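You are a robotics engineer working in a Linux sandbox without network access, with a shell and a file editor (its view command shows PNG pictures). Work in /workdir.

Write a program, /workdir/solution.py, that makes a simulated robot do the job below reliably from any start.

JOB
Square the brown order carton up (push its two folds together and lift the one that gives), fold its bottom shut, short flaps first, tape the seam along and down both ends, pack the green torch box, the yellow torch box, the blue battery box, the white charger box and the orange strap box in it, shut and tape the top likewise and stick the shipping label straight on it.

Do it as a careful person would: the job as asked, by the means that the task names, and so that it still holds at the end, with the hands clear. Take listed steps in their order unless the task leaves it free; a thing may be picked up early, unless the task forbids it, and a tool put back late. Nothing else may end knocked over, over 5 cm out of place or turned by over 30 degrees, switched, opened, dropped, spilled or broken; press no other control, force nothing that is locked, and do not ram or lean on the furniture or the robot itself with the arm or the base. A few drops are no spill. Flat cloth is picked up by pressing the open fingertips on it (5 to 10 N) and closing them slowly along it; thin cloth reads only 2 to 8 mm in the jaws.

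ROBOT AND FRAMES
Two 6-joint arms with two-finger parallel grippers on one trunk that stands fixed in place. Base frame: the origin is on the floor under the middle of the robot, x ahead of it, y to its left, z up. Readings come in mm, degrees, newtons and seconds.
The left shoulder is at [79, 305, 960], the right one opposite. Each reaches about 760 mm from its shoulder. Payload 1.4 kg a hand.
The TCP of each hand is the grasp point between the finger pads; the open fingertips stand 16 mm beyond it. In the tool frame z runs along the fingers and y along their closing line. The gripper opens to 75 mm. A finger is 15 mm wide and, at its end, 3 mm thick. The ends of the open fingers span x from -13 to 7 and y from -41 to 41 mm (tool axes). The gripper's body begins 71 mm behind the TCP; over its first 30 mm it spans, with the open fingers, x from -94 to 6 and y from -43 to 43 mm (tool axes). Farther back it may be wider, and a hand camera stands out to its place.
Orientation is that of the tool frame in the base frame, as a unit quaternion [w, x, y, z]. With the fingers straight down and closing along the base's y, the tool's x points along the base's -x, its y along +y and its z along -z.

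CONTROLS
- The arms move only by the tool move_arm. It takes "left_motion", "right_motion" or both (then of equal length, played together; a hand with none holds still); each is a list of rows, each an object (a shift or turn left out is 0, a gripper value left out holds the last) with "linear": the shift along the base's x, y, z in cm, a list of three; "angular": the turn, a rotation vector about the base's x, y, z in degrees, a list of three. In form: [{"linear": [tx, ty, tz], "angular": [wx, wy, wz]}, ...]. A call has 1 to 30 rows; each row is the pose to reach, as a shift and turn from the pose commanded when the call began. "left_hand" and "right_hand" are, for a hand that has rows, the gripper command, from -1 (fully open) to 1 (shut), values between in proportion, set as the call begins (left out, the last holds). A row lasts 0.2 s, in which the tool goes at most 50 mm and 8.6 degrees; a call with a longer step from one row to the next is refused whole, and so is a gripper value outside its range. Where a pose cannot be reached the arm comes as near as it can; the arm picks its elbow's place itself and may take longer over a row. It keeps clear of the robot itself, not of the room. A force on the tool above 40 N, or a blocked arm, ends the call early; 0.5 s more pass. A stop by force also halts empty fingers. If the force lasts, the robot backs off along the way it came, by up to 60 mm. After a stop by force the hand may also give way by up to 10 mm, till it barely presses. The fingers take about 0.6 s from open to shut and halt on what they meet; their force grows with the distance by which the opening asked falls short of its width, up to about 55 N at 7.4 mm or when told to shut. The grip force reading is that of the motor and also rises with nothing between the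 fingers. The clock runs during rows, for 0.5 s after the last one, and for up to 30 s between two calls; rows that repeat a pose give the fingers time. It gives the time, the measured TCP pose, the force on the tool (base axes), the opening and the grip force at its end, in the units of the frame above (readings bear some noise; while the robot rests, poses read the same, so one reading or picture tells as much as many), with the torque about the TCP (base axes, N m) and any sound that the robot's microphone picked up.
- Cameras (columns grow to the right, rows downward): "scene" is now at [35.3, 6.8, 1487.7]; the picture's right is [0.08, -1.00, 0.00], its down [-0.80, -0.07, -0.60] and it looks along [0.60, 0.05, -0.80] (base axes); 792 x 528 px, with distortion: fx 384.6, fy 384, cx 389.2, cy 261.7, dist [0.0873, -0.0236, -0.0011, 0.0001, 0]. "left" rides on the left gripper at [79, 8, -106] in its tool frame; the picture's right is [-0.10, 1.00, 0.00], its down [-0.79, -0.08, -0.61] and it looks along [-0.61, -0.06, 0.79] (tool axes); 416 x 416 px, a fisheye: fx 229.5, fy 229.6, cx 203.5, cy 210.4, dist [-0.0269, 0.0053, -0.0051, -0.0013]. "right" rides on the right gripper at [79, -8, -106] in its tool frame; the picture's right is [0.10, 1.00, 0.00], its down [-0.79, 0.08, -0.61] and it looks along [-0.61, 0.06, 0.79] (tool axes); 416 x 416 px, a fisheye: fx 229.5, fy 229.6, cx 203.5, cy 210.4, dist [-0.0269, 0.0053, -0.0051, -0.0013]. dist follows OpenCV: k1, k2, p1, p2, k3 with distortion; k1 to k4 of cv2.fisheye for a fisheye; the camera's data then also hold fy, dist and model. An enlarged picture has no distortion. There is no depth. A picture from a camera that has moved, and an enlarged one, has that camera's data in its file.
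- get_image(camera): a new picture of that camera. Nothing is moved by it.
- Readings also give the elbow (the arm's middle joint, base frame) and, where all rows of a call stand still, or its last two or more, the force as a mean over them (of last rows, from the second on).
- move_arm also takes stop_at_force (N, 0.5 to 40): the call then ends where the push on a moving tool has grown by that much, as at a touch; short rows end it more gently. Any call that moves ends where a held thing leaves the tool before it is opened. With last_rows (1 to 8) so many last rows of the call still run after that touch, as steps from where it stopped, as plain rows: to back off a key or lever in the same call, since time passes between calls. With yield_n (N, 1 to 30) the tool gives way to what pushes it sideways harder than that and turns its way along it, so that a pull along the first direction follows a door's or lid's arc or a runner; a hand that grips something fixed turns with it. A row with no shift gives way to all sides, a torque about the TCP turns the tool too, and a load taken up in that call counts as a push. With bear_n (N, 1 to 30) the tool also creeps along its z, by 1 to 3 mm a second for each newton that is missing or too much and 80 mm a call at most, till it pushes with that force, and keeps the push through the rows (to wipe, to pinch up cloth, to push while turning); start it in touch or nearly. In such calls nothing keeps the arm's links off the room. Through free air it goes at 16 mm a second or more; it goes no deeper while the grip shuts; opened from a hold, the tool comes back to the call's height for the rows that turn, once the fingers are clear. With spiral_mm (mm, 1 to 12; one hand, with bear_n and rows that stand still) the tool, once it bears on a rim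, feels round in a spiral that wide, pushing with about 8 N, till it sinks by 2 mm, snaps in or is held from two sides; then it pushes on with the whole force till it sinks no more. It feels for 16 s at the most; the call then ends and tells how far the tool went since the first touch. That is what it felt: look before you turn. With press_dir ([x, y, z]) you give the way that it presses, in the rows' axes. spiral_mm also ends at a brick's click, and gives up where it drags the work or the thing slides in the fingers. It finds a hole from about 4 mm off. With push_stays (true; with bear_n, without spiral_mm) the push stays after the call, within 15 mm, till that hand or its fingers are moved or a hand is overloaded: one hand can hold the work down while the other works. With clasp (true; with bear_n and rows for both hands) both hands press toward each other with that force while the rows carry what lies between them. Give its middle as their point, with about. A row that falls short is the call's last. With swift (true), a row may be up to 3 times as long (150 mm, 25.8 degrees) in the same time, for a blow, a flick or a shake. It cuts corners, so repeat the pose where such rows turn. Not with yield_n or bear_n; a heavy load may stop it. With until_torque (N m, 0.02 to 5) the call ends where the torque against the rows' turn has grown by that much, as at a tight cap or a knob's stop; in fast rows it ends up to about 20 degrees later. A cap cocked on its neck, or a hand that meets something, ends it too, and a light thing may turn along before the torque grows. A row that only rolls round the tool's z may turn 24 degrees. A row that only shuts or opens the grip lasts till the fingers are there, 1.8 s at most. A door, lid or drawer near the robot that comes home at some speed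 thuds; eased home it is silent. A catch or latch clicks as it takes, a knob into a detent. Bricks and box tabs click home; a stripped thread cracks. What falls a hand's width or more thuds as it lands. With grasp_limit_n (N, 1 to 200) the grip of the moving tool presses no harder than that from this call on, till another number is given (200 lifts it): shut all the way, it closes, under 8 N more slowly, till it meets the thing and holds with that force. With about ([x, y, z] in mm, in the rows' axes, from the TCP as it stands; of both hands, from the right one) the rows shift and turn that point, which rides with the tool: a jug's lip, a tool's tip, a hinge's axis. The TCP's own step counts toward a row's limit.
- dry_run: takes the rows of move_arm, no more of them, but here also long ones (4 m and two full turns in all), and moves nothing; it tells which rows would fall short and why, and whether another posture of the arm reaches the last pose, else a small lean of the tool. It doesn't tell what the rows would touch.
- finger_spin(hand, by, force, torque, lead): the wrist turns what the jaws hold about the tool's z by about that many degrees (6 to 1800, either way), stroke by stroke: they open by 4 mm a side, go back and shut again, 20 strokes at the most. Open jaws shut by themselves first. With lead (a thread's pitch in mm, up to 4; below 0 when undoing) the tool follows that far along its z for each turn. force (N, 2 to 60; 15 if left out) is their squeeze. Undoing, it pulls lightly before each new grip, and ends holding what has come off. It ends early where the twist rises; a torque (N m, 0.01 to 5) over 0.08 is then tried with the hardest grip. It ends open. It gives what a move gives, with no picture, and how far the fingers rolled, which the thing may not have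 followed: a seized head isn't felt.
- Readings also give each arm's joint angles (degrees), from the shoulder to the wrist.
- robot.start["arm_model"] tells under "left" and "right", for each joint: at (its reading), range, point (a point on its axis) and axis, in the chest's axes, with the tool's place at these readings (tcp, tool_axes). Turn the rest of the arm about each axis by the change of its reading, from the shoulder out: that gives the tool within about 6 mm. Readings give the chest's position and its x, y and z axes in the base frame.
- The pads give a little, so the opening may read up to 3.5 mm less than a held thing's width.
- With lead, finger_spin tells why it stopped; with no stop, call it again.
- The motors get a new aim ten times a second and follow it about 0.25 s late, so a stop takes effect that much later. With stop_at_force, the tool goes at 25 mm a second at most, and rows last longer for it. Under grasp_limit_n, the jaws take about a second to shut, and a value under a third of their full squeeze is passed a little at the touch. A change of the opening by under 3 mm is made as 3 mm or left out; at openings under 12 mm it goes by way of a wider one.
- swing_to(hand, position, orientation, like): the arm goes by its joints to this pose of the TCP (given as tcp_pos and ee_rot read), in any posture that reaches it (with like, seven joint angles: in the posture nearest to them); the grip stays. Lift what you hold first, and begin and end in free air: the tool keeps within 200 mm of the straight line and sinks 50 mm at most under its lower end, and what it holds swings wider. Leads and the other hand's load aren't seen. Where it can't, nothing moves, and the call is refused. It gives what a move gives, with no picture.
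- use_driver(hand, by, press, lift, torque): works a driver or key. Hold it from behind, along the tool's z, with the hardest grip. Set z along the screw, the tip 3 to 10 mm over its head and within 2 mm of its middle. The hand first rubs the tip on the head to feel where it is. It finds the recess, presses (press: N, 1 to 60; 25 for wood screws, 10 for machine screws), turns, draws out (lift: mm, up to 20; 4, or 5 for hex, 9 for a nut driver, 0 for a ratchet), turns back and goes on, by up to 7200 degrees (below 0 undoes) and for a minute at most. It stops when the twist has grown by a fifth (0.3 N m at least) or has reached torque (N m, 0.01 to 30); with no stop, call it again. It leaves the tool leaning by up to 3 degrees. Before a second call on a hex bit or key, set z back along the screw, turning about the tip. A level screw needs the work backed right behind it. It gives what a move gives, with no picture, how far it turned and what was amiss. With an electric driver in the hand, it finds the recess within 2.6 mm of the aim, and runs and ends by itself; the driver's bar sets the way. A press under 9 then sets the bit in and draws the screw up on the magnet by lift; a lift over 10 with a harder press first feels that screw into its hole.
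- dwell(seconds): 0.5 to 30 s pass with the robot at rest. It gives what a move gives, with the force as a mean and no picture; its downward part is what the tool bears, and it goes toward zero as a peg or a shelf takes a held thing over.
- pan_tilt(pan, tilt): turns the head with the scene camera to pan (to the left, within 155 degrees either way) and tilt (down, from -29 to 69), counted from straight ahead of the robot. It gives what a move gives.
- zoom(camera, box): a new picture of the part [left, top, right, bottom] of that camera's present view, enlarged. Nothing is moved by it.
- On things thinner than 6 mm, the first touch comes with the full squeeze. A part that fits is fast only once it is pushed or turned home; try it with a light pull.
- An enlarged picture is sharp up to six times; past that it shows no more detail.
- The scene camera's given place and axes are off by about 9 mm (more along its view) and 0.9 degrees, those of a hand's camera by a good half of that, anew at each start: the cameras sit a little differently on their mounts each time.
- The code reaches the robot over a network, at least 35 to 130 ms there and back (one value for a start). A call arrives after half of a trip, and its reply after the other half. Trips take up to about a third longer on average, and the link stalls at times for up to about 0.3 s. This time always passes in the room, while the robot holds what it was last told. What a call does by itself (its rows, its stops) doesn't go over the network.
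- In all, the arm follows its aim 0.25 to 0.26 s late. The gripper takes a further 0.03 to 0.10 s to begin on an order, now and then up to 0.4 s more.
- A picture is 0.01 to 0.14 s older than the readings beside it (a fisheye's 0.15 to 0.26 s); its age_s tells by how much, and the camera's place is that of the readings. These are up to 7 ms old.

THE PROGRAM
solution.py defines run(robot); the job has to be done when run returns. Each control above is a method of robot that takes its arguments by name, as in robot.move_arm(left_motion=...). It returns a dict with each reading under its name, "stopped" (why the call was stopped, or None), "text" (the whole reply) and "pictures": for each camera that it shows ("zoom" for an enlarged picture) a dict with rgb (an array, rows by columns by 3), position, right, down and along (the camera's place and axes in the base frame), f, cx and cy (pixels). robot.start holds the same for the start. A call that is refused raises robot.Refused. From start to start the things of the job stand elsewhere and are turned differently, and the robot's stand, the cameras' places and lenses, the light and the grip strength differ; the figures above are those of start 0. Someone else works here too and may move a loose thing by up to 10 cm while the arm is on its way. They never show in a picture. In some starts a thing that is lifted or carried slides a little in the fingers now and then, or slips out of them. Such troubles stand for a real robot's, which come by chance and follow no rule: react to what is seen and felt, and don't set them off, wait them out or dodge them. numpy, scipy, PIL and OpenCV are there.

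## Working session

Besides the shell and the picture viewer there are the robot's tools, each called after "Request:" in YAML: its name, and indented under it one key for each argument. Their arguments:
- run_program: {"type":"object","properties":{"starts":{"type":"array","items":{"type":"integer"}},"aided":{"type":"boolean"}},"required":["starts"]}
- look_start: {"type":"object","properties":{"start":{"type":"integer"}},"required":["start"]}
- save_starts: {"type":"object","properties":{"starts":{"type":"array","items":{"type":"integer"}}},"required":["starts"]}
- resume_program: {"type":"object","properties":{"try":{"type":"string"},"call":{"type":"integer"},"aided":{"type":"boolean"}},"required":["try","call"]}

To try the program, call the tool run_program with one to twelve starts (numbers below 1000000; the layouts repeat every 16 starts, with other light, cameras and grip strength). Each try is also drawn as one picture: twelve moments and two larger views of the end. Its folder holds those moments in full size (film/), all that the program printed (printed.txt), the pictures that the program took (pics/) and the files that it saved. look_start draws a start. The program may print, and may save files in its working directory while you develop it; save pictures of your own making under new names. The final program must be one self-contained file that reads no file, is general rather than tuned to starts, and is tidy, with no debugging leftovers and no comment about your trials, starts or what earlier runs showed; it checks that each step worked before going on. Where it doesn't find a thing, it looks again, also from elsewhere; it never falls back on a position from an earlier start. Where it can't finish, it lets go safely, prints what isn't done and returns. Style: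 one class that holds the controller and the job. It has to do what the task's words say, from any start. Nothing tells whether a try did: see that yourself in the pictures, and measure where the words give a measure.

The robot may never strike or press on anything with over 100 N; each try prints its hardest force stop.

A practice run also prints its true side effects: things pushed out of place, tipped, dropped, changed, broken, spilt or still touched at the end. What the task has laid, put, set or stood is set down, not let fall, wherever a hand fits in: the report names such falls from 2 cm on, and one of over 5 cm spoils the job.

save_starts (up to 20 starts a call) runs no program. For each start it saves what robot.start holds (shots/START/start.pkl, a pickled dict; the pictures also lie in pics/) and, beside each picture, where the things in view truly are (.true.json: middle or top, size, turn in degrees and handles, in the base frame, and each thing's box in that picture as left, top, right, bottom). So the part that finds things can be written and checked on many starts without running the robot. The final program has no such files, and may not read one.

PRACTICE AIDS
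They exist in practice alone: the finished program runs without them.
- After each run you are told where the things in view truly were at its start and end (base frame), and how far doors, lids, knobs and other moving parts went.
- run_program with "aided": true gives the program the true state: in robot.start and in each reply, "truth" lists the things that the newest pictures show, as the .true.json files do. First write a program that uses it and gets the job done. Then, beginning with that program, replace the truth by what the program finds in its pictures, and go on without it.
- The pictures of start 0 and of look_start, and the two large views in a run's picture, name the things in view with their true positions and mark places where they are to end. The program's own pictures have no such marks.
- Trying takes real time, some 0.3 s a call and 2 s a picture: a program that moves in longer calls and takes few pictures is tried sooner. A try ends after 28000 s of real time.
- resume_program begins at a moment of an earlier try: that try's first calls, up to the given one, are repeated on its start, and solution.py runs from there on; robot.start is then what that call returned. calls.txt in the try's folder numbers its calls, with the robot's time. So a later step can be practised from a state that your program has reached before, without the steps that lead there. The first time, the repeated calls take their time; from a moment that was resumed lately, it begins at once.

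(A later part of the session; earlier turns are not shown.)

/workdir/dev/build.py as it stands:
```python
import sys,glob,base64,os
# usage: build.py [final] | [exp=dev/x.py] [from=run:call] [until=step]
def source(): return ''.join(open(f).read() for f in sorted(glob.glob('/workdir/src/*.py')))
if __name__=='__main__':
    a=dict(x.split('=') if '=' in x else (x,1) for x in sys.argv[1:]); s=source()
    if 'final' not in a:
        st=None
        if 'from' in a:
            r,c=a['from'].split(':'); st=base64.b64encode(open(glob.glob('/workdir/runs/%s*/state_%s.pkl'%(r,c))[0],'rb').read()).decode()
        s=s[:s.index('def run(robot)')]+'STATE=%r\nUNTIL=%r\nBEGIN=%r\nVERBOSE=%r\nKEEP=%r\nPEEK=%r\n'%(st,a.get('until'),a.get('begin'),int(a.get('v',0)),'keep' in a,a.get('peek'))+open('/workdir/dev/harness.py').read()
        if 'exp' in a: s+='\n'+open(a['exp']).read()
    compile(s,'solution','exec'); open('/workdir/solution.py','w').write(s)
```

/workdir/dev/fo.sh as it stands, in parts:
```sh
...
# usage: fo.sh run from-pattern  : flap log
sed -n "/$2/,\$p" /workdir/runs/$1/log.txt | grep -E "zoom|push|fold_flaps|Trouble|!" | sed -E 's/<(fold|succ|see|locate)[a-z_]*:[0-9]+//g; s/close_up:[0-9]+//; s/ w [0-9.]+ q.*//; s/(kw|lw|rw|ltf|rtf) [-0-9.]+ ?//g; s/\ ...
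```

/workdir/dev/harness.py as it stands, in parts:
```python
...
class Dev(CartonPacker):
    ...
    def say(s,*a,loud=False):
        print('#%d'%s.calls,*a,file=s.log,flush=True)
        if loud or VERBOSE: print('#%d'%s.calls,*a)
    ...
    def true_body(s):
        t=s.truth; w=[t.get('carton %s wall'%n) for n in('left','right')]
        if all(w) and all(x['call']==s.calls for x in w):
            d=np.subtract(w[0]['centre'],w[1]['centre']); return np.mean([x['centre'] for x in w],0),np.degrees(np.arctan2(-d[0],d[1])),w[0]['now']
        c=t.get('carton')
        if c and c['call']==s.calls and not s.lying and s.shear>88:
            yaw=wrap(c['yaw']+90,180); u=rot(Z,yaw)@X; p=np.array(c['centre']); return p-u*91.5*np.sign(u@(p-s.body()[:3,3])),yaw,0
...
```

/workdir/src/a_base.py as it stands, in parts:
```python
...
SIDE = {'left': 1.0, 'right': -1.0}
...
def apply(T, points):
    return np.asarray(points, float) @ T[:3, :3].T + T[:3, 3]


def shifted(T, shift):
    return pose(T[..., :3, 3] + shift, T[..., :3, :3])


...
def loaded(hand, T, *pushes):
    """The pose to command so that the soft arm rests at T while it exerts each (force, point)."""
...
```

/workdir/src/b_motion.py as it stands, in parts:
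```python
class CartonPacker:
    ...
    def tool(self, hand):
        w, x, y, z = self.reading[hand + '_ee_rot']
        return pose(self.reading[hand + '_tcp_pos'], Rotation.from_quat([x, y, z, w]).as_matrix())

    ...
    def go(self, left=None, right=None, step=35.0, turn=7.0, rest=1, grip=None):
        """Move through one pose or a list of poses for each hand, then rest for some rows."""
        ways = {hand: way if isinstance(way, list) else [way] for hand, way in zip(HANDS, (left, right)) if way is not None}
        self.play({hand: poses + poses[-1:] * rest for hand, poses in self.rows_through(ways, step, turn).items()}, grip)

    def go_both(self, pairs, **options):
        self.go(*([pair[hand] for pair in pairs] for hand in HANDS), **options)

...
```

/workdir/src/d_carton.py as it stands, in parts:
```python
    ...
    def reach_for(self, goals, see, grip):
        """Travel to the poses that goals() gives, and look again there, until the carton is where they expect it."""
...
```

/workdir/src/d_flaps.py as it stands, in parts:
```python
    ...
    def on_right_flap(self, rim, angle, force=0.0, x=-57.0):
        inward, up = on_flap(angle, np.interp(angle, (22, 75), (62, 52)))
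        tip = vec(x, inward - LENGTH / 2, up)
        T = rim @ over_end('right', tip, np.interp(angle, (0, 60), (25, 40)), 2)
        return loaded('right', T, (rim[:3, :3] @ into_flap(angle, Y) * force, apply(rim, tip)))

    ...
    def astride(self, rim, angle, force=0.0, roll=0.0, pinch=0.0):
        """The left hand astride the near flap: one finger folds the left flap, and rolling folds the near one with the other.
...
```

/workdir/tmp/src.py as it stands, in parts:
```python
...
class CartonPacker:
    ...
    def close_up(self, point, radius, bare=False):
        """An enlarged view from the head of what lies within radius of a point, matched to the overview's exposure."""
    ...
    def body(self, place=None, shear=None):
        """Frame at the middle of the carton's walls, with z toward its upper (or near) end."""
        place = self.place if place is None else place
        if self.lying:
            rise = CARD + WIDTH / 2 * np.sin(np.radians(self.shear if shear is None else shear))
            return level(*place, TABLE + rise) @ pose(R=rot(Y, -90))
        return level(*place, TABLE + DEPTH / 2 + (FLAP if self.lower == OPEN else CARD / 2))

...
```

Request:
run_program:
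  starts: [20,24,31,16]
  aided: true

```text
start 20: the program ran to its end; ended at 811 s after 336 calls; force stops 0; side effects: none; picture: runs/127_start20/film.png
truly, at the start (base frame, mm): green torch box middle [758.0, 443.0, 776.0], turned -66.0 degrees; brown order carton inside top [467.0, 76.0, 833.0], turned -86.0 degrees; yellow torch box middle [676.0, 406.0, 776.0], turned -66.0 degrees; blue battery box middle [582.0, 420.0, 759.0], turned -66.0 degrees; white charger box middle [625.0, 325.0, 765.0], turned -66.0 degrees; orange strap box middle [539.0, 344.0, 760.0], turned -66.0 degrees; shipping label middle [552.0, -481.0, 823.0], turned -97.0 degrees; brown order carton back bottom flap middle [430.0, -108.0, 752.0], turned to 0.0 degrees (shut 90.0, open 0.0); brown order carton front bottom flap middle [416.0, 71.0, 742.0], turned to 0.0 degrees (shut 90.0, open 0.0); brown order carton left bottom flap middle [417.0, 107.0, 749.0], turned to 0.0 degrees (shut 90.0, open 0.0); brown order carton back wall middle [523.0, -101.0, 752.0], turned to 178.0 degrees (shut 90.0, open 0.0); brown order carton left wall middle [507.0, 114.0, 749.0], turned to 2.0 degrees (shut 90.0, open 0.0); brown order carton back top flap middle [617.0, -93.0, 752.0], turned to 0.0 degrees (shut 90.0, open 0.0); brown order carton front top flap middle [603.0, 86.0, 742.0], turned to 0.0 degrees (shut 90.0, open 0.0); brown order carton left top flap middle [596.0, 121.0, 749.0], turned to 0.0 degrees (shut 90.0, open 0.0); red tape gun middle [504.0, -318.0, 777.0], turned -7.0 degrees
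truly, at the end (base frame, mm): brown order carton middle [319.0, 66.0, 879.0], turned -117.0 degrees; green torch box middle [758.0, 443.0, 776.0], turned -66.0 degrees; brown order carton inside top [401.0, 24.0, 921.0], turned -117.0 degrees; yellow torch box middle [676.0, 406.0, 776.0], turned -66.0 degrees; blue battery box middle [582.0, 420.0, 759.0], turned -66.0 degrees; white charger box middle [625.0, 325.0, 765.0], turned -66.0 degrees; orange strap box middle [539.0, 344.0, 760.0], turned -66.0 degrees; shipping label middle [552.0, -481.0, 823.0], turned -97.0 degrees; red tape gun middle [402.0, -454.0, 777.0], turned -112.0 degrees
truly, parts that move: brown order carton back bottom flap turns from 90 (shut) to 0 (open) degrees: 0 at the start, -13.3 to 0 on the way, -1.5 at the end; brown order carton front bottom flap turns from 90 (shut) to 0 (open) degrees: 0 at the start, -13.6 to 0.1 on the way, -1.5 at the end; brown order carton left bottom flap turns from 90 (shut) to 0 (open) degrees: 0 at the start, -3.3 to 1.3 on the way, -1.4 at the end; brown order carton back wall turns from 90 (shut) to 0 (open) degrees: 178 at the start, 45 to 178 on the way, 91 at the end; brown order carton left wall turns from 90 (shut) to 0 (open) degrees: 2 at the start, 2 to 135 on the way, 89 at the end; brown order carton back top flap turns from 90 (shut) to 0 (open) degrees: 0 at the start, -0.1 to 3.1 on the way, 0.7 at the end; brown order carton front top flap turns from 90 (shut) to 0 (open) degrees: 0 at the start, -0.6 to 1.3 on the way, 1.3 at the end; brown order carton left top flap turns from 90 (shut) to 0 (open) degrees: 0 at the start, 0 to 0 on the way, 0 at the end
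#147 Trouble ('the carton does not stand square') ready_flaps:1336<fold_flaps:1345
Trouble in trying to fold the bottom shut: the carton does not stand square
#208 Trouble ('the carton does not stand square') ready_flaps:1336<fold_flaps:1345
Trouble in trying to fold the bottom shut: the carton does not stand square
#269 Trouble ('the carton does not stand square') ready_flaps:1336<fold_flaps:1345
Trouble in trying to fold the bottom shut: the carton does not stand square
#330 Trouble ('the carton does not stand square') ready_flaps:1336<fold_flaps:1345
Trouble in trying to fold the bottom shut: the carton does not stand square
Not done: fold the bottom shut; tape the bottom; tip it over; stand it upright; pack the boxes; fold the top shut; tape the top; put the tape gun back; lay the label on the carton; rub the label down
#334 END step 4 t=808 cpu=87

start 24: the program ran to its end; ended at 628 s after 289 calls; force stops 0; side effects: none; picture: runs/127_start24/film.png
truly, at the start (base frame, mm): green torch box middle [645.0, 503.0, 776.0], turned -95.0 degrees; brown order carton inside top [377.0, 236.0, 833.0], turned -95.0 degrees; yellow torch box middle [555.0, 511.0, 776.0], turned -95.0 degrees; blue battery box middle [480.0, 570.0, 759.0], turned -95.0 degrees; white charger box middle [471.0, 467.0, 765.0], turned -95.0 degrees; orange strap box middle [405.0, 525.0, 760.0], turned -95.0 degrees; shipping label middle [470.0, -363.0, 823.0], turned -90.0 degrees; brown order carton back bottom flap middle [310.0, 61.0, 752.0], turned to 0.0 degrees (shut 90.0, open 0.0); brown order carton left bottom flap middle [333.0, 275.0, 749.0], turned to 0.0 degrees (shut 90.0, open 0.0); brown order carton back wall middle [404.0, 53.0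, 752.0], turned to 178.0 degrees (shut 90.0, open 0.0); brown order carton left wall middle [422.0, 267.0, 749.0], turned to 2.0 degrees (shut 90.0, open 0.0); brown order carton front bottom flap middle [326.0, 240.0, 742.0], turned to 0.0 degrees (shut 90.0, open 0.0); brown order carton left top flap middle [512.0, 259.0, 749.0], turned to 0.0 degrees (shut 90.0, open 0.0); brown order carton back top flap middle [497.0, 45.0, 752.0], turned to 0.0 degrees (shut 90.0, open 0.0); red tape gun middle [403.0, -208.0, 777.0], turned 0.0 degrees; order board middle [525.0, 514.0, 744.0], turned -95.0 degrees
truly, at the end (base frame, mm): brown order carton middle [322.0, -1.0, 879.0], turned -90.0 degrees; green torch box middle [645.0, 503.0, 776.0], turned -95.0 degrees; brown order carton inside top [413.0, -1.0, 921.0], turned -90.0 degrees; yellow torch box middle [555.0, 511.0, 776.0], turned -95.0 degrees; blue battery box middle [480.0, 570.0, 759.0], turned -95.0 degrees; white charger box middle [471.0, 467.0, 765.0], turned -95.0 degrees; orange strap box middle [405.0, 525.0, 760.0], turned -95.0 degrees; shipping label middle [470.0, -363.0, 823.0], turned -90.0 degrees; red tape gun middle [322.0, -358.0, 777.0], turned -97.0 degrees
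truly, parts that move: brown order carton back bottom flap turns from 90 (shut) to 0 (open) degrees: 0 at the start, -15.2 to 0 on the way, -2.9 at the end; brown order carton left bottom flap turns from 90 (shut) to 0 (open) degrees: 0 at the start, 0 to 102.5 on the way, 78.5 at the end; brown order carton back wall turns from 90 (shut) to 0 (open) degrees: 178 at the start, 45 to 178 on the way, 88.3 at the end; brown order carton left wall turns from 90 (shut) to 0 (open) degrees: 2 at the start, 2 to 135 on the way, 91.7 at the end; brown order carton front bottom flap turns from 90 (shut) to 0 (open) degrees: 0 at the start, -13.1 to 53 on the way, 20 at the end; brown order carton left top flap turns from 90 (shut) to 0 (open) degrees: 0 at the start, -0.9 to 0 on the way, -0.7 at the end; brown order carton back top flap turns from 90 (shut) to 0 (open) degrees: 0 at the start, 0 to 4.1 on the way, 4.1 at the end; brown order carton front top flap turns from 90 (shut) to 0 (open) degrees: 0 at the start, -0.5 to 1.6 on the way, 0.6 at the end
#96 Trouble ('the carton is not square') square_up:1165
Trouble in trying to square the carton up: the carton is not square
#165 ! push:1293<fold_long_flap:1301 ['stopped in row 9 (left hand): the held thing left the tool; the commanded pose is now the measured one']
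#192 Trouble ('a long flap does not go down') fold_long_flap:1305<fold_flaps:1373
Trouble in trying to fold the bottom shut: a long flap does not go down
#233 Trouble ('the carton is not to be seen') locate:919<see_carton:955<spread_flaps:1327<ready_flaps:1333<fold_flaps:1345
Trouble in trying to fold the bottom shut: the carton is not to be seen
#258 Trouble ('the carton is not to be seen') locate:919<see_carton:955<reach_for:1102<spread_flaps:1323<ready_flaps:1333<fold_flaps:1345
Trouble in trying to fold the bottom shut: the carton is not to be seen
#283 Trouble ('the carton is not to be seen') locate:919<see_carton:955<reach_for:1102<spread_flaps:1323<ready_flaps:1333<fold_flaps:1345
Trouble in trying to fold the bottom shut: the carton is not to be seen
Not done: fold the bottom shut; tape the bottom; tip it over; stand it upright; pack the boxes; fold the top shut; tape the top; put the tape gun back; lay the label on the carton; rub the label down
#287 END step 4 t=625 cpu=58

start 31: the program ran to its end; ended at 235 s after 132 calls; force stops 1, the hardest at 40 N; side effects: none; picture: runs/127_start31/film.png
truly, at the start (base frame, mm): brown order carton middle [336.0, 176.0, 742.0], turned -98.0 degrees; green torch box middle [603.0, 442.0, 776.0], turned -92.0 degrees; brown order carton inside top [295.0, 182.0, 833.0], turned -98.0 degrees; yellow torch box middle [513.0, 445.0, 776.0], turned -92.0 degrees; blue battery box middle [435.0, 500.0, 759.0], turned -92.0 degrees; white charger box middle [431.0, 396.0, 765.0], turned -92.0 degrees; orange strap box middle [363.0, 450.0, 760.0], turned -92.0 degrees; shipping label middle [493.0, -369.0, 823.0], turned -87.0 degrees; brown order carton back wall middle [312.0,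 -2.0, 752.0], turned to 178.0 degrees (shut 90.0, open 0.0); brown order carton back bottom flap middle [219.0, 11.0, 752.0], turned to 0.0 degrees (shut 90.0, open 0.0); brown order carton back top flap middle [405.0, -15.0, 752.0], turned to 0.0 degrees (shut 90.0, open 0.0); brown order carton front bottom flap middle [243.0, 189.0, 742.0], turned to 0.0 degrees (shut 90.0, open 0.0); brown order carton left wall middle [341.0, 211.0, 749.0], turned to 2.0 degrees (shut 90.0, open 0.0); brown order carton left bottom flap middle [252.0, 224.0, 749.0], turned to 0.0 degrees (shut 90.0, open 0.0); brown order carton front top flap middle [429.0, 164.0, 742.0], turned to 0.0 degrees (shut 90.0, open 0.0); brown order carton left top flap middle [430.0, 199.0, 749.0], turned to 0.0 degrees (shut 90.0, open 0.0)
truly, at the end (base frame, mm): brown order carton middle [301.0, 77.0, 743.0], turned -92.0 degrees; green torch box middle [603.0, 442.0, 776.0], turned -92.0 degrees; brown order carton inside top [259.0, 79.0, 835.0], turned -92.0 degrees; yellow torch box middle [513.0, 445.0, 776.0], turned -92.0 degrees; blue battery box middle [435.0, 500.0, 759.0], turned -92.0 degrees; white charger box middle [431.0, 396.0, 765.0], turned -92.0 degrees; orange strap box middle [363.0, 450.0, 760.0], turned -92.0 degrees; shipping label middle [493.0, -369.0, 823.0], turned -87.0 degrees; red tape gun middle [343.0, -372.0, 777.0], turned -95.0 degrees
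truly, parts that move: brown order carton back wall turns from 90 (shut) to 0 (open) degrees: 178 at the start, 177.9 to 178 on the way, 178 at the end; brown order carton back bottom flap turns from 90 (shut) to 0 (open) degrees: 0 at the start, 0 to 3.3 on the way, 0.3 at the end; brown order carton back top flap turns from 90 (shut) to 0 (open) degrees: 0 at the start, -0.1 to 0.3 on the way, -0.1 at the end; brown order carton front bottom flap turns from 90 (shut) to 0 (open) degrees: 0 at the start, 0 to 0.9 on the way, 0.5 at the end; brown order carton left wall turns from 90 (shut) to 0 (open) degrees: 2 at the start, 2 to 2.1 on the way, 2 at the end; brown order carton left bottom flap turns from 90 (shut) to 0 (open) degrees: 0 at the start, -0.9 to 0 on the way, -0.4 at the end; brown order carton front top flap turns from 90 (shut) to 0 (open) degrees: 0 at the start, -0.2 to 0.1 on the way, -0.1 at the end; brown order carton left top flap turns from 90 (shut) to 0 (open) degrees: 0 at the start, 0 to 0.3 on the way, 0.3 at the end
#68 Trouble ('the carton did not open') pop:1137<square_up:1151
Trouble in trying to square the carton up: the carton did not open
#90 Trouble ('the carton did not open') pop:1137<square_up:1151
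Trouble in trying to square the carton up: the carton did not open
#113 Trouble ('the carton did not open') pop:1137<square_up:1151
Trouble in trying to square the carton up: the carton did not open
#124 ! feel_down:734<pop:1125 ['stopped in row 3 (right hand): the force on the tool passed its limit at 40 N (the readings are from after the stop); the commanded pose is now the measured one']
#124 Trouble ('stopped in row 3 (right hand): the force on the tool passed its limit at 40 N (the readings are from after the stop); the commanded pose is now the measured one') feel_down:734<pop:1125<square_up:1151
Trouble in trying to square the carton up: stopped in row 3 (right hand): the force on the tool passed its limit at 40 N (the readings are from after the stop); the commanded pose is now the measured one
Not done: square the carton up; stand it bottom up; fold the bottom shut; tape the bottom; tip it over; stand it upright; pack the boxes; fold the top shut; tape the top; put the tape gun back; lay the label on the carton; rub the label down
#130 END step 2 t=232 cpu=22

start 16: the program ran to its end; ended at 348 s after 173 calls; force stops 0; side effects: od gun is still touched; picture: runs/127_start16/film.png
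truly, at the start (base frame, mm): green torch box middle [663.0, 458.0, 776.0], turned -79.0 degrees; brown order carton inside top [474.0, 135.0, 833.0], turned -100.0 degrees; yellow torch box middle [575.0, 441.0, 776.0], turned -79.0 degrees; blue battery box middle [486.0, 476.0, 759.0], turned -79.0 degrees; white charger box middle [506.0, 374.0, 765.0], turned -79.0 degrees; orange strap box middle [427.0, 412.0, 760.0], turned -79.0 degrees; shipping label middle [631.0, -421.0, 823.0], turned -92.0 degrees; brown order carton back bottom flap middle [393.0, -33.0, 752.0], turned to 0.0 degrees (shut 90.0, open 0.0); brown order carton right bottom flap middle [391.0, -68.0, 745.0], turned to -0.0 degrees (shut 90.0, open 0.0); brown order carton back wall middle [485.0, -49.0, 752.0], turned to 178.0 degrees (shut 90.0, open 0.0); brown order carton front bottom flap middle [423.0, 144.0, 742.0], turned to 0.0 degrees (shut 90.0, open 0.0); brown order carton left bottom flap middle [433.0, 178.0, 749.0], turned to 0.0 degrees (shut 90.0, open 0.0); brown order carton left wall middle [522.0, 163.0, 749.0], turned to 2.0 degrees (shut 90.0, open 0.0); brown order carton back top flap middle [578.0, -65.0, 752.0], turned to 0.0 degrees (shut 90.0, open 0.0); brown order carton front top flap middle [608.0, 112.0, 742.0], turned to 0.0 degrees (shut 90.0, open 0.0); brown order carton left top flap middle [610.0, 148.0, 749.0], turned to 0.0 degrees (shut 90.0, open 0.0)
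truly, at the end (base frame, mm): brown order carton middle [327.0, -2.0, 879.0], turned -89.0 degrees; green torch box middle [663.0, 458.0, 776.0], turned -79.0 degrees; brown order carton inside top [419.0, 0.0, 921.0], turned -89.0 degrees; yellow torch box middle [575.0, 441.0, 776.0], turned -79.0 degrees; blue battery box middle [486.0, 476.0, 759.0], turned -79.0 degrees; white charger box middle [506.0, 374.0, 765.0], turned -79.0 degrees; orange strap box middle [427.0, 412.0, 760.0], turned -79.0 degrees; shipping label middle [631.0, -421.0, 823.0], turned -92.0 degrees; brown order carton front bottom flap middle [373.0, -1.0, 927.0], turned to 90.2 degrees (shut 90.0, open 0.0); red tape gun middle [382.0, 239.0, 1045.0], turned -73.0 degrees; brown order carton left bottom flap middle [418.0, 83.0, 923.0], turned to 90.0 degrees (shut 90.0, open 0.0); brown order carton back bottom flap middle [465.0, 4.0, 927.0], turned to 90.0 degrees (shut 90.0, open 0.0); brown order carton right bottom flap middle [420.0, -79.0, 923.0], turned to 90.0 degrees (shut 90.0, open 0.0); brown order carton left wall middle [416.0, 129.0, 879.0], turned to 90.7 degrees (shut 90.0, open 0.0); brown order carton back wall middle [511.0, 5.0, 879.0], turned to 89.3 degrees (shut 90.0, open 0.0); brown order carton right wall middle [422.0, -125.0, 879.0], turned to 90.7 degrees (shut 90.0, open 0.0)
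truly, parts that move: brown order carton back bottom flap turns from 90 (shut) to 0 (open) degrees: 0 at the start, -14.8 to 90.3 on the way, 90 at the end; brown order carton right bottom flap turns from 90 (shut) to 0 (open) degrees: -0 at the start, -0 to 96.9 on the way, 90 at the end; brown order carton back wall turns from 90 (shut) to 0 (open) degrees: 178 at the start, 45 to 178 on the way, 89.3 at the end; brown order carton front bottom flap turns from 90 (shut) to 0 (open) degrees: 0 at the start, -11.9 to 90.3 on the way, 90.2 at the end; brown order carton left bottom flap turns from 90 (shut) to 0 (open) degrees: 0 at the start, 0 to 100.2 on the way, 90 at the end; brown order carton left wall turns from 90 (shut) to 0 (open) degrees: 2 at the start, 2 to 135 on the way, 90.7 at the end; brown order carton back top flap turns from 90 (shut) to 0 (open) degrees: 0 at the start, 0 to 4.3 on the way, 4.3 at the end; brown order carton front top flap turns from 90 (shut) to 0 (open) degrees: 0 at the start, -0.9 to 0 on the way, -0.9 at the end
#157 ! roll:1468<_roll:2057 ['right hand out of reach, approached as far as the arm can: row 5 (row 5: the arm would meet the other arm; short by 6.0 mm and 0.0 degrees)']
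#157 Trouble ('right hand out of reach, approached as far as the arm can') roll:1468<_roll:2057<tape_left_end:1554<tape_seam:1600
Trouble in trying to tape the bottom: right hand out of reach, approached as far as the arm can
#159 ! back_off:821<let_go:1919 ['right hand out of reach, approached as far as the arm can: row 5 (row 5: the arm would meet the other arm; short by 8.0 mm and 0.0 degrees)']
Trouble in trying to tape the bottom: right hand out of reach, approached as far as the arm can
#161 ! back_off:821<let_go:1919 ['right hand out of reach, approached as far as the arm can: row 2 (row 2: the arm would meet the other arm; short by 4.0 mm and 0.0 degrees)']
Trouble in trying to tape the bottom: right hand out of reach, approached as far as the arm can
#163 ! back_off:821<let_go:1919 ['right hand out of reach, approached as far as the arm can: row 2 (row 2: the arm would meet the other arm; short by 7.0 mm and 0.0 degrees)']
Trouble in trying to tape the bottom: right hand out of reach, approached as far as the arm can
#165 ! back_off:821<let_go:1919 ['right hand out of reach, approached as far as the arm can: row 2 (row 2: the arm would meet the other arm; short by 10.0 mm and 0.0 degrees)']
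Trouble in trying to let go: right hand out of reach, approached as far as the arm can
#167 ! back_off:821<let_go:1919 ['right hand out of reach, approached as far as the arm can: row 2 (row 2: the arm would meet the other arm; short by 11.0 mm and 0.0 degrees)']
Trouble in trying to let go: right hand out of reach, approached as far as the arm can
#169 ! back_off:821<let_go:1919 ['right hand out of reach, approached as far as the arm can: row 2 (row 2: the arm would meet the other arm; short by 11.0 mm and 0.0 degrees)']
Trouble in trying to let go: right hand out of reach, approached as far as the arm can
#171 ! back_off:821<let_go:1919 ['right hand out of reach, approached as far as the arm can: row 2 (row 2: the arm would meet the other arm; short by 10.0 mm and 0.0 degrees)']
Trouble in trying to let go: right hand out of reach, approached as far as the arm can
Not done: tape the bottom; tip it over; stand it upright; pack the boxes; fold the top shut; tape the top; put the tape gun back; lay the label on the carton; rub the label down
#171 END step 5 t=345 cpu=35
```

```bash
cd /workdir; for r in 127_start20 127_start24 127_start16; do echo == $r; sed -n '/STEP 4/,$p' runs/$r/log.txt | grep -E "spread_flaps:1325|see_carton" | head -22 | sed -E "s/<(go|main|succeeds|ready_flaps):[0-9]+//; s/  +/ /g; s/ w 0.0 q.*//; s/'err', array//; s/spread_flaps:1325//" | cut -c1-130; done
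```

```text
== 127_start20
#94 see_carton [391.1 0.7 0.1] 87.0 (([ 2.1, -0.3, -0.8]), 0.1, 86.9)
#99 see_carton [413.6 0.2 1.9] 83.7 (([ 0.6, -0.3, -0.8]), 0.1, 83.9)
#102 see_carton [414. -0.2 2.1] 83.6 (([ 1. , -0.7, -0.8]), 0.3, 83.9)
#104  l p [ 484.4 43.4 1063.6] lag [ 0.1 -1.3 -0.1] F [-1.4 1. -0.8]
#104  r p [ 336.7 18.6 1064.3] lag [ 1.2 -0.7 -0.2] F [-0.2 0.7 -0.4]
#105 see_carton [413. 7.8 -8.3] 94.9 (([ 3.5, -0.7, -0.8]), 0.0, 94.9)
#108 see_carton [412.4 8.2 -8.7] 95.4 (([ 2.9, -0.3, -0.8]), -0.3, 94.9)
#113 see_carton [413.5 0.8 1.7] 84.9 (([ 1.5, -0.2, -0.8]), 0.3, 85.6)
#116 see_carton [415.4 0.2 1.7] 85.0 (([ 3.4, -0.8, -0.8]), 0.4, 85.6)
#118  l p [ 486.2 50.9 1063.8] lag [-0.4 -0.7 -0.3] F [-1.5 0.9 -0.9]
#118  r p [ 338.2 11.1 1064.6] lag [ 1.4 -0.5 -0.5] F [-2.1 0. -0.6]
#119 see_carton [411.3 1.3 -13.3] 97.8 (([ 3.3, -0.7, -0.8]), -0.6, 97.5)
#122 see_carton [410.6 1.9 -13. ] 98.0 (([ 2.6, -0.1, -0.8]), -0.2, 97.5)
#127 see_carton [413.5 1.2 -0.3] 87.8 (([ 2. , 0.2, -0.8]), -0.5, 87.2)
#130 see_carton [414.2 0.6 -0.3] 87.6 (([ 2.7, -0.4, -0.8]), -0.5, 87.2)
#132  l p [ 486.6 49.9 1060. ] lag [-0.1 -0.7 3.5] F [-0.5 0.2 0.3]
#132  r p [ 337.7 13.1 1065.1] lag [ 1.2 -0.6 -1. ] F [0. 1. 1.]
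#133 see_carton [412.5 5.5 -10.8] 97.2 (([ 3. , -0.5, -0.8]), -0.2, 96.9)
#136 see_carton [412.3 5.9 -10.8] 97.4 (([ 2.8, -0.1, -0.8]), -0.2, 96.9)
#141 see_carton [413.4 1. -0.4] 87.2 (([ 0.9, -0. , -0.8]), -0.6, 86.9)
#144 see_carton [415.5 0.2 -0.3] 87.0 (([ 3. , -0.8, -0.8]), -0.5, 86.9)
#146  l p [ 488.7 57.5 1061.9] lag [-0.9 -1. 1.6] F [-1.7 0.4 -1.5]
== 127_start24
#130 see_carton [385. -4.4 4.5] 80.0 (([ 1.5, -1.9, -0.8]), 0.2, 80.4)
#135 see_carton [413.3 -3.2 2.5] 82.1 (([ 1.8, -1.2, -0.8]), 0.0, 81.9)
#138 see_carton [413.9 -5. 2.7] 80.9 (([ 2.4, -3. , -0.8]), 0.3, 81.9)
#140  l p [ 485.7 35.1 1064.7] lag [-1.6 -1.3 -1.2] F [-1.8 0.4 0.1]
#140  r p [ 336.7 18.6 1065.2] lag [ 0.7 -2.1 -1.1] F [-1.3 -1.4 -0.6]
#141 see_carton [411.7 -2.5 -8.5] 93.5 (([ 5.2, -2. , -0.8]), -0.6, 93.3)
#144 see_carton [410.3 -1.4 -8.1] 93.8 (([ 3.8, -0.9, -0.8]), -0.2, 93.3)
#149 see_carton [412.8 -0.5 0.2] 90.1 (([ 2.3, -1. , -0.8]), -0.5, 89.5)
#152 see_carton [414.7 -1.9 0.1] 89.5 (([ 4.2, -2.4, -0.8]), -0.6, 89.5)
#154  l p [ 487.9 41. 1062.3] lag [-1.3 -0.4 1.2] F [-0.3 0.1 -0.5]
#154  r p [ 338.5 18. 1063.1] lag [ 0.8 -1.9 1. ] F [-1.4 0.4 -0.3]
#155 see_carton [413.2 1. -3.1] 92.6 (([ 4.7, -2.5, -0.8]), 0.3, 93.5)
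#158 see_carton [412.8 2.4 -3.6] 94.2 (([ 4.3, -1.1, -0.8]), -0.2, 93.5)
#163 see_carton [459.3 11.9 -3.4] 94.2 (([-9.7, 10.4, -9.8]), -0.2, 87.6)
#167 see_carton [447.8 12.7 2.9] 94.2 (([-3.2, 7.2, -3.8]), 0.2, 87.8)
#169 see_carton [447.7 13.2 2.8] 94.2 (([-3.3, 7.7, -3.8]), 0.1, 87.9)
#171 see_carton [452.6 13.3 2.6] 94.2 (([-1.4, 7.8, 1.2]), -0.1, 88.0)
#176 see_carton [482.4 27.3 -4.8] 94.2 (([-1.6, 3.8, 0.2]), -0.2, 92.2)
#178 see_carton [498.3 27.8 -9.7] 94.2 (([-1.2, 2.3, 0.2]), -0.4, 92.2)
#180 see_carton [512.9 18.7 -17.8] 94.2 (([-0.6, 2.2, 0.2]), -0.6, 92.2)
#182 see_carton [512.9 17.3 -18.1] 94.2 (([-0.6, 0.8, 0.2]), -0.9, 92.2)
#184 see_carton [512.9 17.6 -18. ] 94.2 (([-0.6, 1.1, 0.2]), -0.8, 92.2)
== 127_start16
#88 see_carton [383. -2.9 4.8] 84.5 (([-1.5, -1.4, 1.8]), 1.0, 85.2)
#93 see_carton [416.3 -1.8 0.9] 91.5 (([-0.7, -0.8, 1.2]), 0.9, 92.0)
#96 see_carton [418.5 -2.4 0.1] 91.5 (([ 1.5, -1.4, 1.2]), 0.1, 92.0)
#98  l p [ 489.9 33.5 1063.6] lag [ 0.6 0.5 -0.1] F [ 5.4 -1.8 3. ]
#98  r p [ 341.5 22.1 1065.9] lag [ 1.6 -0.4 -1.8] F [-3.1 -1.5 -1.5]
#99 see_carton [419.3 1.1 0.3] 90.2 (([ 1.8, -0.9, 1.2]), 0.1, 90.6)
#102 see_carton [418. 1.8 0.1] 90.9 (([ 0.5, -0.2, 1.2]), -0.1, 90.6)
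#107 see_carton [429.8 -2.7 0.8] 90.9 (([-2.2, -1.7, -0.8]), -0.1, 91.4)
#110 see_carton [432.1 -1. 1.7] 90.9 (([-1.9, -0.5, -0.8]), 0.3, 90.8)
#112 see_carton [430.4 -0.7 1.8] 90.9 (([-1.6, -0.2, -0.8]), 0.4, 90.7)
#114 see_carton [430.3 -0.4 1.3] 90.9 (([-1.7, 0.1, -0.8]), -0.1, 90.7)
#116 see_carton [430.7 -1. 1.7] 90.9 (([-1.3, -0.5, -0.8]), 0.4, 90.8)
#118 see_carton [432.2 -1.1 1.6] 90.9 (([-1.3, -0.6, -0.8]), 0.1, 90.8)
#123 see_carton [435.1 -1.1 1.8] 90.9 (([-1.9, -0.6, -0.8]), 0.4, 90.8)
#125 see_carton [435.1 0.2 1.3] 90.9 (([-1.9, 0.7, -0.8]), -0.0, 90.8)
#127 see_carton [434.9 -0.1 1.4] 90.9 (([-2.1, 0.4, -0.8]), 0.0, 90.8)
#130 see_carton [434.1 -1.1 1.8] 90.0 (([ 2.1, -0.6, -0.8]), 0.4, 90.8)
#140 see_carton [434. -0.9 1.8] 90.0 (([ 2.5, 1.5, -0.8]), 0.8, 0)
#150 see_carton [434.3 -1.9 1.8] 90.0 (([ 4.8, 0.5, -0.8]), 0.8, 0)
#154 see_carton [426.3 -1.9 1.7] 90.0 (([-2.2, 0.5, -0.8]), 0.7, 0)
```

```bash
cd /workdir; sed -n '/^#156 /,/^#178 /p' runs/127_start24/log.txt | grep -vE "see_carton \[" | sed -E "s/<(go|main|succeeds|ready_flaps|locate|fold_flaps):[0-9]+//g; s/  +/ /g; s/ q \[.*//; s/close_up:[0-9]+//; s/(kw|rw|ltf|rtf|ktf|ftf) [-0-9.]+ ?//g" | cut -c1-150; python3 dev/picn.py 4 400 127_start24:158,163,171,176
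```

```text
#156 travel:807<reach_for:1101 l p [ 326.8 181.5 1001.1] lag [0.3 1.6 0. ] F [ 1.8 0.4 -0.1] w 64.4
#157 travel:807<reach_for:1101 r p [ 346.2 -178.4 994.2] lag [-0.2 -0.5 0.2] F [-0.7 0.1 -0.7] w 0.0
#158 zoom  (([317.0, 3.0, 879.0], -93.0, 90), 'kbf -2.9 fbf -1.5 lbf 0 lw 93.5 rbf -0 ')
#159 fold_flaps:1350 l p [327.5 102.3 977.8] lag [ -7.8 3. -19.8] F [-1.3 2.1 4.7] w 64.2
#159 fold_flaps:1350 r p [347.8 -88.1 980.4] lag [-4.9 2.2 -9.2] F [-1.6 -3.6 3.7] w 0.0
#160 fold_flaps:1354 l p [343.4 104.5 942.9] lag [-21.5 7.3 -37.1] F [0.3 2.3 7.9] w 64.4
#160 fold_flaps:1354 r p [348.2 -74.6 960. ] lag [-11. -17.2 -44.3] F [-0.6 -4.7 14.3] w 0.0
#161 fold_flaps:1359 r p [431.5 -79.8 951.1] lag [-11.6 -16.7 -39.6] F [-0.6 -1.6 10.7] w 0.0
#162 fold_flaps:1361 l p [413. 89.8 969.2] lag [-39.4 19.6 -67.5] F [-1.7 -1. 7.6] w 50.5
#163 zoom  (([379.0, 10.0, 904.0], -93.0, 100), 'kbf -2.8 fbf 20.8 lbf 93.8 lw 87.6 rbf 77.1 ')
#164 fold_flaps:1367 r p [ 575. -17.3 1004.9] lag [ 2.8 0. -2.1] F [-0.9 -0.3 -0.2] w 0.0
#165 ! push:1293<fold_long_flap:1301 ['stopped in row 9 (left hand): the held thing left the tool; the commanded pose is now the measured one']
#166 push:1293<fold_long_flap:1301 r p [490. -5.5 990.8] lag [-0.4 0.1 0.8] F [ 0.3 0.4 -0.4] w 0.0
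#167 zoom  (([359.0, 4.0, 887.0], -87.0, 93), 'kbf -2.7 fbf 52.5 lbf 101.3 lw 87.8 rbf 86.1 ')
#168 push:1293<fold_long_flap:1301 r p [459.3 -39. 953.5] lag [-4.5 -1.5 -2.6] F [1.3 0.4 0. ] w 0.0
#169 zoom  (([359.0, 4.0, 887.0], -87.0, 93), 'kbf -2.7 fbf 52.6 lbf 101.4 lw 87.9 rbf 86.1 ')
#170 push:1293<fold_long_flap:1302 r p [466. -40.4 934.3] lag [-12.4 -17.1 -36. ] F [ 4.1 0.2 10. ] w 0.0
#171 zoom  (([362.0, 4.0, 879.0], -87.0, 91), 'kbf -2.7 fbf 53 lbf 102.5 lw 88 rbf 92.9 ')
#172 fold_flaps:1369 l p [331.9 105.3 936.5] lag [12.4 -4.5 22.7] F [ 3.9 -1.4 -2.3] w 57.6
#173 fold_flaps:1371 l p [387. 85.2 996.5] lag [ 4. -4.6 15.6] F [2.1 0.6 1.3] w 57.4
#174 fold_flaps:1372 l p [394.3 85. 995.1] lag [ 3.1 -4.3 14.9] F [-1. -0.1 -1. ] w 40.3
#175 push:1293<fold_long_flap:1301 l p [439.9 87.7 986.6] lag [13.7 5.9 0.6] F [-1.7 0.1 3.8] w 40.5
#176 zoom  (([392.0, 27.0, 879.0], -95.0, 90), 'kbf -2.7 fbf 27.3 lbf 80.6 lw 92.2 rbf 112.2 ')
#177 push:1293<fold_long_flap:1301 l p [465. 92.5 984.1] lag [40.2 15. -8.8] F [-6.9 0.2 6.5] w 40.9
#178 zoom  (([408.0, 37.0, 879.0], -99.0, 91), 'kbf -2.7 fbf 28.5 lbf 81 lw 92.2 rbf 112.2 ')
```

View /workdir/tmp/s.png

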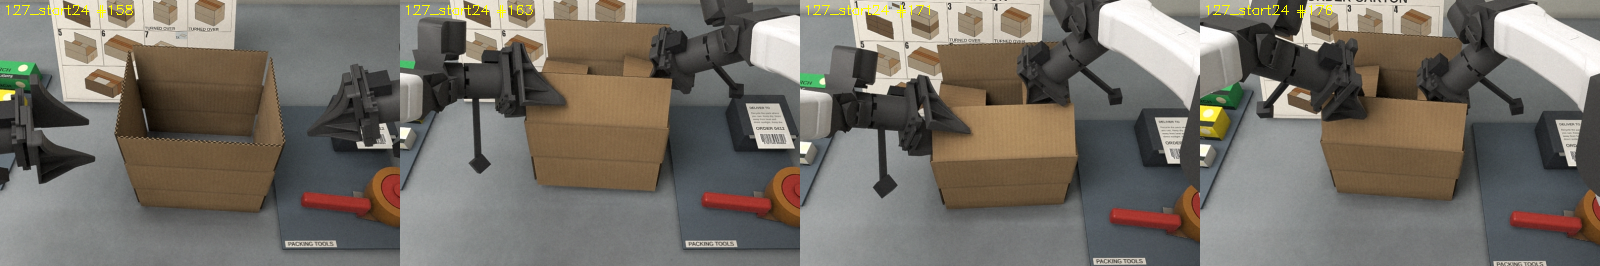

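```bash
cd /workdir; cat > dev/e81.py <<'EOF'
def main(self):
    def start():
        rim = self.rim()
        return {'left': shifted(self.astride(rim, -20), 25 * rim[:3, 1] + 10 * Z),
                'right': shifted(self.on_right_flap(rim, -20), -20 * rim[:3, 1])}
    def peek(tag, l=None, r=None):
        self.close_up(self.body()[:3,3]+Z*60,330); t=self.truth; b=self.true_body()
        g=lambda n: t['carton '+n]['now'] if t.get('carton '+n,{}).get('call')==self.calls else None
        o=[]
        if l is not None: o=['dz %.0f %.0f'%((self.tool('left')-self.astride(first,l))[2,3],(self.tool('right')-self.on_right_flap(first,r))[2,3])]
        self.say(tag,'L',g('left bottom flap'),'R',g('right bottom flap'),'near',g('front bottom flap'),'far',g('back bottom flap'),b and (b[0][:2],round(float(b[1]),1),b[2]),*o,np.array(self.reading['left_ft_force']),np.array(self.reading['right_ft_force']),loud=True)
    def both(l,r,lf,rf,twist=0):
        pair={'left':self.astride(first,l,lf),'right':self.on_right_flap(first,r,rf)}
        return {hand: loaded(hand, T, (-SIDE[hand]*twist*first[:3,0], apply(T,(0,0,16)))) for hand,T in pair.items()}
    self.reach_for(start, self.see_carton, grip={'left': 64, 'right': 0})
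    first = self.rim(); peek('start')
    stages = ((-20, 0), (0, 0), (22, 4), (50, 5))
    self.go_both([both(a,a,1.12*f,f) for a,f in stages], step=10); peek('50',50,50)
    self.go_both([both(75,75,6.2,5.4)], step=10); peek('75',75,75)
    self.go_both([both(94,95,6.7,5.7)], step=10); peek('95',94,95)
    for tw in (3,-3,3,-3,0):
        self.go_both([both(94,95,6.7,5.7,tw)], step=10,rest=2); peek('tw %g'%tw,94,95)
    self.go_both([both(96,103,6.7,5.7)], step=10); peek('103',96,103)
EOF
python3 dev/build.py exp=dev/e81.py from=127_start24:155
```

```text
(no output)
```

Request:
resume_program:
  try: "127_start24"
  call: 155
  aided: true

```text
start 24: the program ran to its end; ended at 436 s after 24 calls; force stops 0; side effects: od carton left bottom is still touched; od carton right bottom is still touched; od carton front bottom is still touched; picture: runs/128_start24/film.png
truly, at the start (base frame, mm): green torch box middle [645.0, 503.0, 776.0], turned -95.0 degrees; brown order carton inside top [377.0, 236.0, 833.0], turned -95.0 degrees; yellow torch box middle [555.0, 511.0, 776.0], turned -95.0 degrees; blue battery box middle [480.0, 570.0, 759.0], turned -95.0 degrees; white charger box middle [471.0, 467.0, 765.0], turned -95.0 degrees; orange strap box middle [405.0, 525.0, 760.0], turned -95.0 degrees; shipping label middle [470.0, -363.0, 823.0], turned -90.0 degrees; brown order carton back bottom flap middle [310.0, 61.0, 752.0], turned to 0.0 degrees (shut 90.0, open 0.0); brown order carton left bottom flap middle [333.0, 275.0, 749.0], turned to 0.0 degrees (shut 90.0, open 0.0); brown order carton back wall middle [404.0, 53.0, 752.0], turned to 178.0 degrees (shut 90.0, open 0.0); brown order carton left wall middle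 [422.0, 267.0, 749.0], turned to 2.0 degrees (shut 90.0, open 0.0); brown order carton front bottom flap middle [326.0, 240.0, 742.0], turned to 0.0 degrees (shut 90.0, open 0.0); brown order carton left top flap middle [512.0, 259.0, 749.0], turned to 0.0 degrees (shut 90.0, open 0.0); brown order carton back top flap middle [497.0, 45.0, 752.0], turned to 0.0 degrees (shut 90.0, open 0.0); red tape gun middle [403.0, -208.0, 777.0], turned 0.0 degrees; order board middle [525.0, 514.0, 744.0], turned -95.0 degrees
truly, at the end (base frame, mm): brown order carton middle [317.0, 6.0, 879.0], turned -93.0 degrees; green torch box middle [645.0, 503.0, 776.0], turned -95.0 degrees; brown order carton inside top [409.0, 1.0, 921.0], turned -93.0 degrees; yellow torch box middle [555.0, 511.0, 776.0], turned -95.0 degrees; blue battery box middle [480.0, 570.0, 759.0], turned -95.0 degrees; white charger box middle [471.0, 467.0, 765.0], turned -95.0 degrees; orange strap box middle [405.0, 525.0, 760.0], turned -95.0 degrees; shipping label middle [470.0, -363.0, 823.0], turned -90.0 degrees; brown order carton right bottom flap middle [402.0, -79.0, 940.0], turned to 68.8 degrees (shut 90.0, open 0.0); brown order carton left bottom flap middle [416.0, 86.0, 931.0], turned to 79.6 degrees (shut 90.0, open 0.0); brown order carton front bottom flap middle [317.0, 6.0, 973.0], turned to -0.8 degrees (shut 90.0, open 0.0); brown order carton left wall middle [416.0, 131.0, 879.0], turned to 92.4 degrees (shut 90.0, open 0.0); brown order carton right wall middle [402.0, -122.0, 879.0], turned to 92.4 degrees (shut 90.0, open 0.0); brown order carton left top flap middle [417.0, 131.0, 789.0], turned to 0.0 degrees (shut 90.0, open 0.0); brown order carton back bottom flap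 middle [503.0, 3.0, 973.0], turned to -2.8 degrees (shut 90.0, open 0.0); brown order carton right top flap middle [402.0, -122.0, 789.0], turned to -0.0 degrees (shut 90.0, open 0.0)
truly, parts that move: brown order carton back bottom flap turns from 90 (shut) to 0 (open) degrees: 0 at the start, -15.2 to 0 on the way, -2.8 at the end; brown order carton left bottom flap turns from 90 (shut) to 0 (open) degrees: 0 at the start, 0 to 79.6 on the way, 79.6 at the end; brown order carton back wall turns from 90 (shut) to 0 (open) degrees: 178 at the start, 45 to 178 on the way, 86.5 at the end; brown order carton left wall turns from 90 (shut) to 0 (open) degrees: 2 at the start, 2 to 135 on the way, 92.4 at the end; brown order carton front bottom flap turns from 90 (shut) to 0 (open) degrees: 0 at the start, -13.1 to 0.4 on the way, -0.8 at the end; brown order carton left top flap turns from 90 (shut) to 0 (open) degrees: 0 at the start, 0 to 0 on the way, 0 at the end; brown order carton back top flap turns from 90 (shut) to 0 (open) degrees: 0 at the start, 0 to 5.2 on the way, 0.5 at the end; brown order carton front top flap turns from 90 (shut) to 0 (open) degrees: 0 at the start, -1.1 to 0.6 on the way, 0.1 at the end
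#159 start L 0.0 R -0.0 near -1.5 far -2.9 (array([408.5,   3.5]), -3.4, 93.5) [-0.9 -1.  -0.4] [3.3 0.  1. ]
#161 50 L 42.0 R 41.9 near -1.5 far -2.8 (array([410.5,   4.5]), -3.4, 92.6) dz 5 0 [-0.6  1.3  5.3] [-1.3 -3.1  3.3]
#163 75 L 69.2 R 64.6 near -1.5 far -2.8 (array([410.5,   4.5]), -3.4, 92.6) dz -3 4 [-1.   0.7  4.9] [-0.7 -0.3  5.8]
#165 95 L 75.6 R 67.5 near -1.8 far -2.8 (array([410.5,   4.5]), -3.4, 92.6) dz 2 18 [-0.6  2.3  8. ] [ 0.3 -5.7 15.1]
#167 tw 3 L 76.3 R 66.6 near -2.0 far -2.8 (array([417.5,   4.5]), -3.4, 92.6) dz 4 19 [-0.5  1.9  8.2] [-1.7 -5.9 14.5]
#169 tw -3 L 76.8 R 67.8 near -1.1 far -2.8 (array([409.5,   4.5]), -3.4, 92.6) dz -0 18 [-1.2  0.6  5.1] [ 1.1 -5.9 13.8]
#171 tw 3 L 77.8 R 67.1 near -1.4 far -2.8 (array([414.5,   4.5]), -3.4, 92.5) dz 3 18 [1.1 1.5 8.3] [-2.3 -5.3 12.5]
#173 tw -3 L 78.3 R 68.2 near -0.8 far -2.8 (array([408.5,   4.5]), -3.4, 92.5) dz -1 17 [0.6 0.4 6.2] [ 0.1 -5.4 13. ]
#175 tw 0 L 78.8 R 68.4 near -0.8 far -2.8 (array([409. ,   4.5]), -3.2, 92.4) dz 0 17 [0.6 1.9 6.7] [-0.8 -5.3 14.2]
#177 103 L 79.1 R 68.7 near -0.8 far -2.8 (array([409. ,   4.5]), -3.2, 92.4) dz 1 23 [0.1 1.7 8.1] [-1.3 -6.  16.6]
#177 END step 4 t=432 cpu=3
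```

```bash
cd /workdir; python3 - <<'EOF'
s=open('/workdir/dev/e81.py').read()
i=s.index("    self.go_both([both(75,75")
s=s[:i]+'''    self.go(right=[self.on_right_flap(first, *stage) for stage in ((40, 0), (40, 0, 0), (50, 4, 0))], step=12); peek('hop',50,50)
    def both(l,r,lf,rf,twist=0):
        pair={'left':self.astride(first,l,lf),'right':self.on_right_flap(first,r,rf,0)}
        return {hand: loaded(hand, T, (-SIDE[hand]*twist*first[:3,0], apply(T,(0,0,16)))) for hand,T in pair.items()}
    self.go_both([both(75,75,6.2,5.4)], step=10); peek('75',75,75)
    self.go_both([both(94,95,6.7,5.7)], step=10); peek('95',94,95)
    self.go_both([both(94,103,9,5.7)], step=10); peek('103 9N',94,103)
    self.go_both([both(94,103,12,9)], step=10); peek('103 12N',94,103)
    for tw in (4,-4,0):
        self.go_both([both(94,103,6.7,5.7,tw)], step=10,rest=2); peek('tw %g'%tw,94,103)
'''
open('/workdir/dev/e82.py','w').write(s)
EOF
python3 dev/build.py exp=dev/e82.py from=127_start24:155; python3 dev/picn.py 2 700 crop=100,0,700,400 128_start24:165,177
```

```text
(no output)
```

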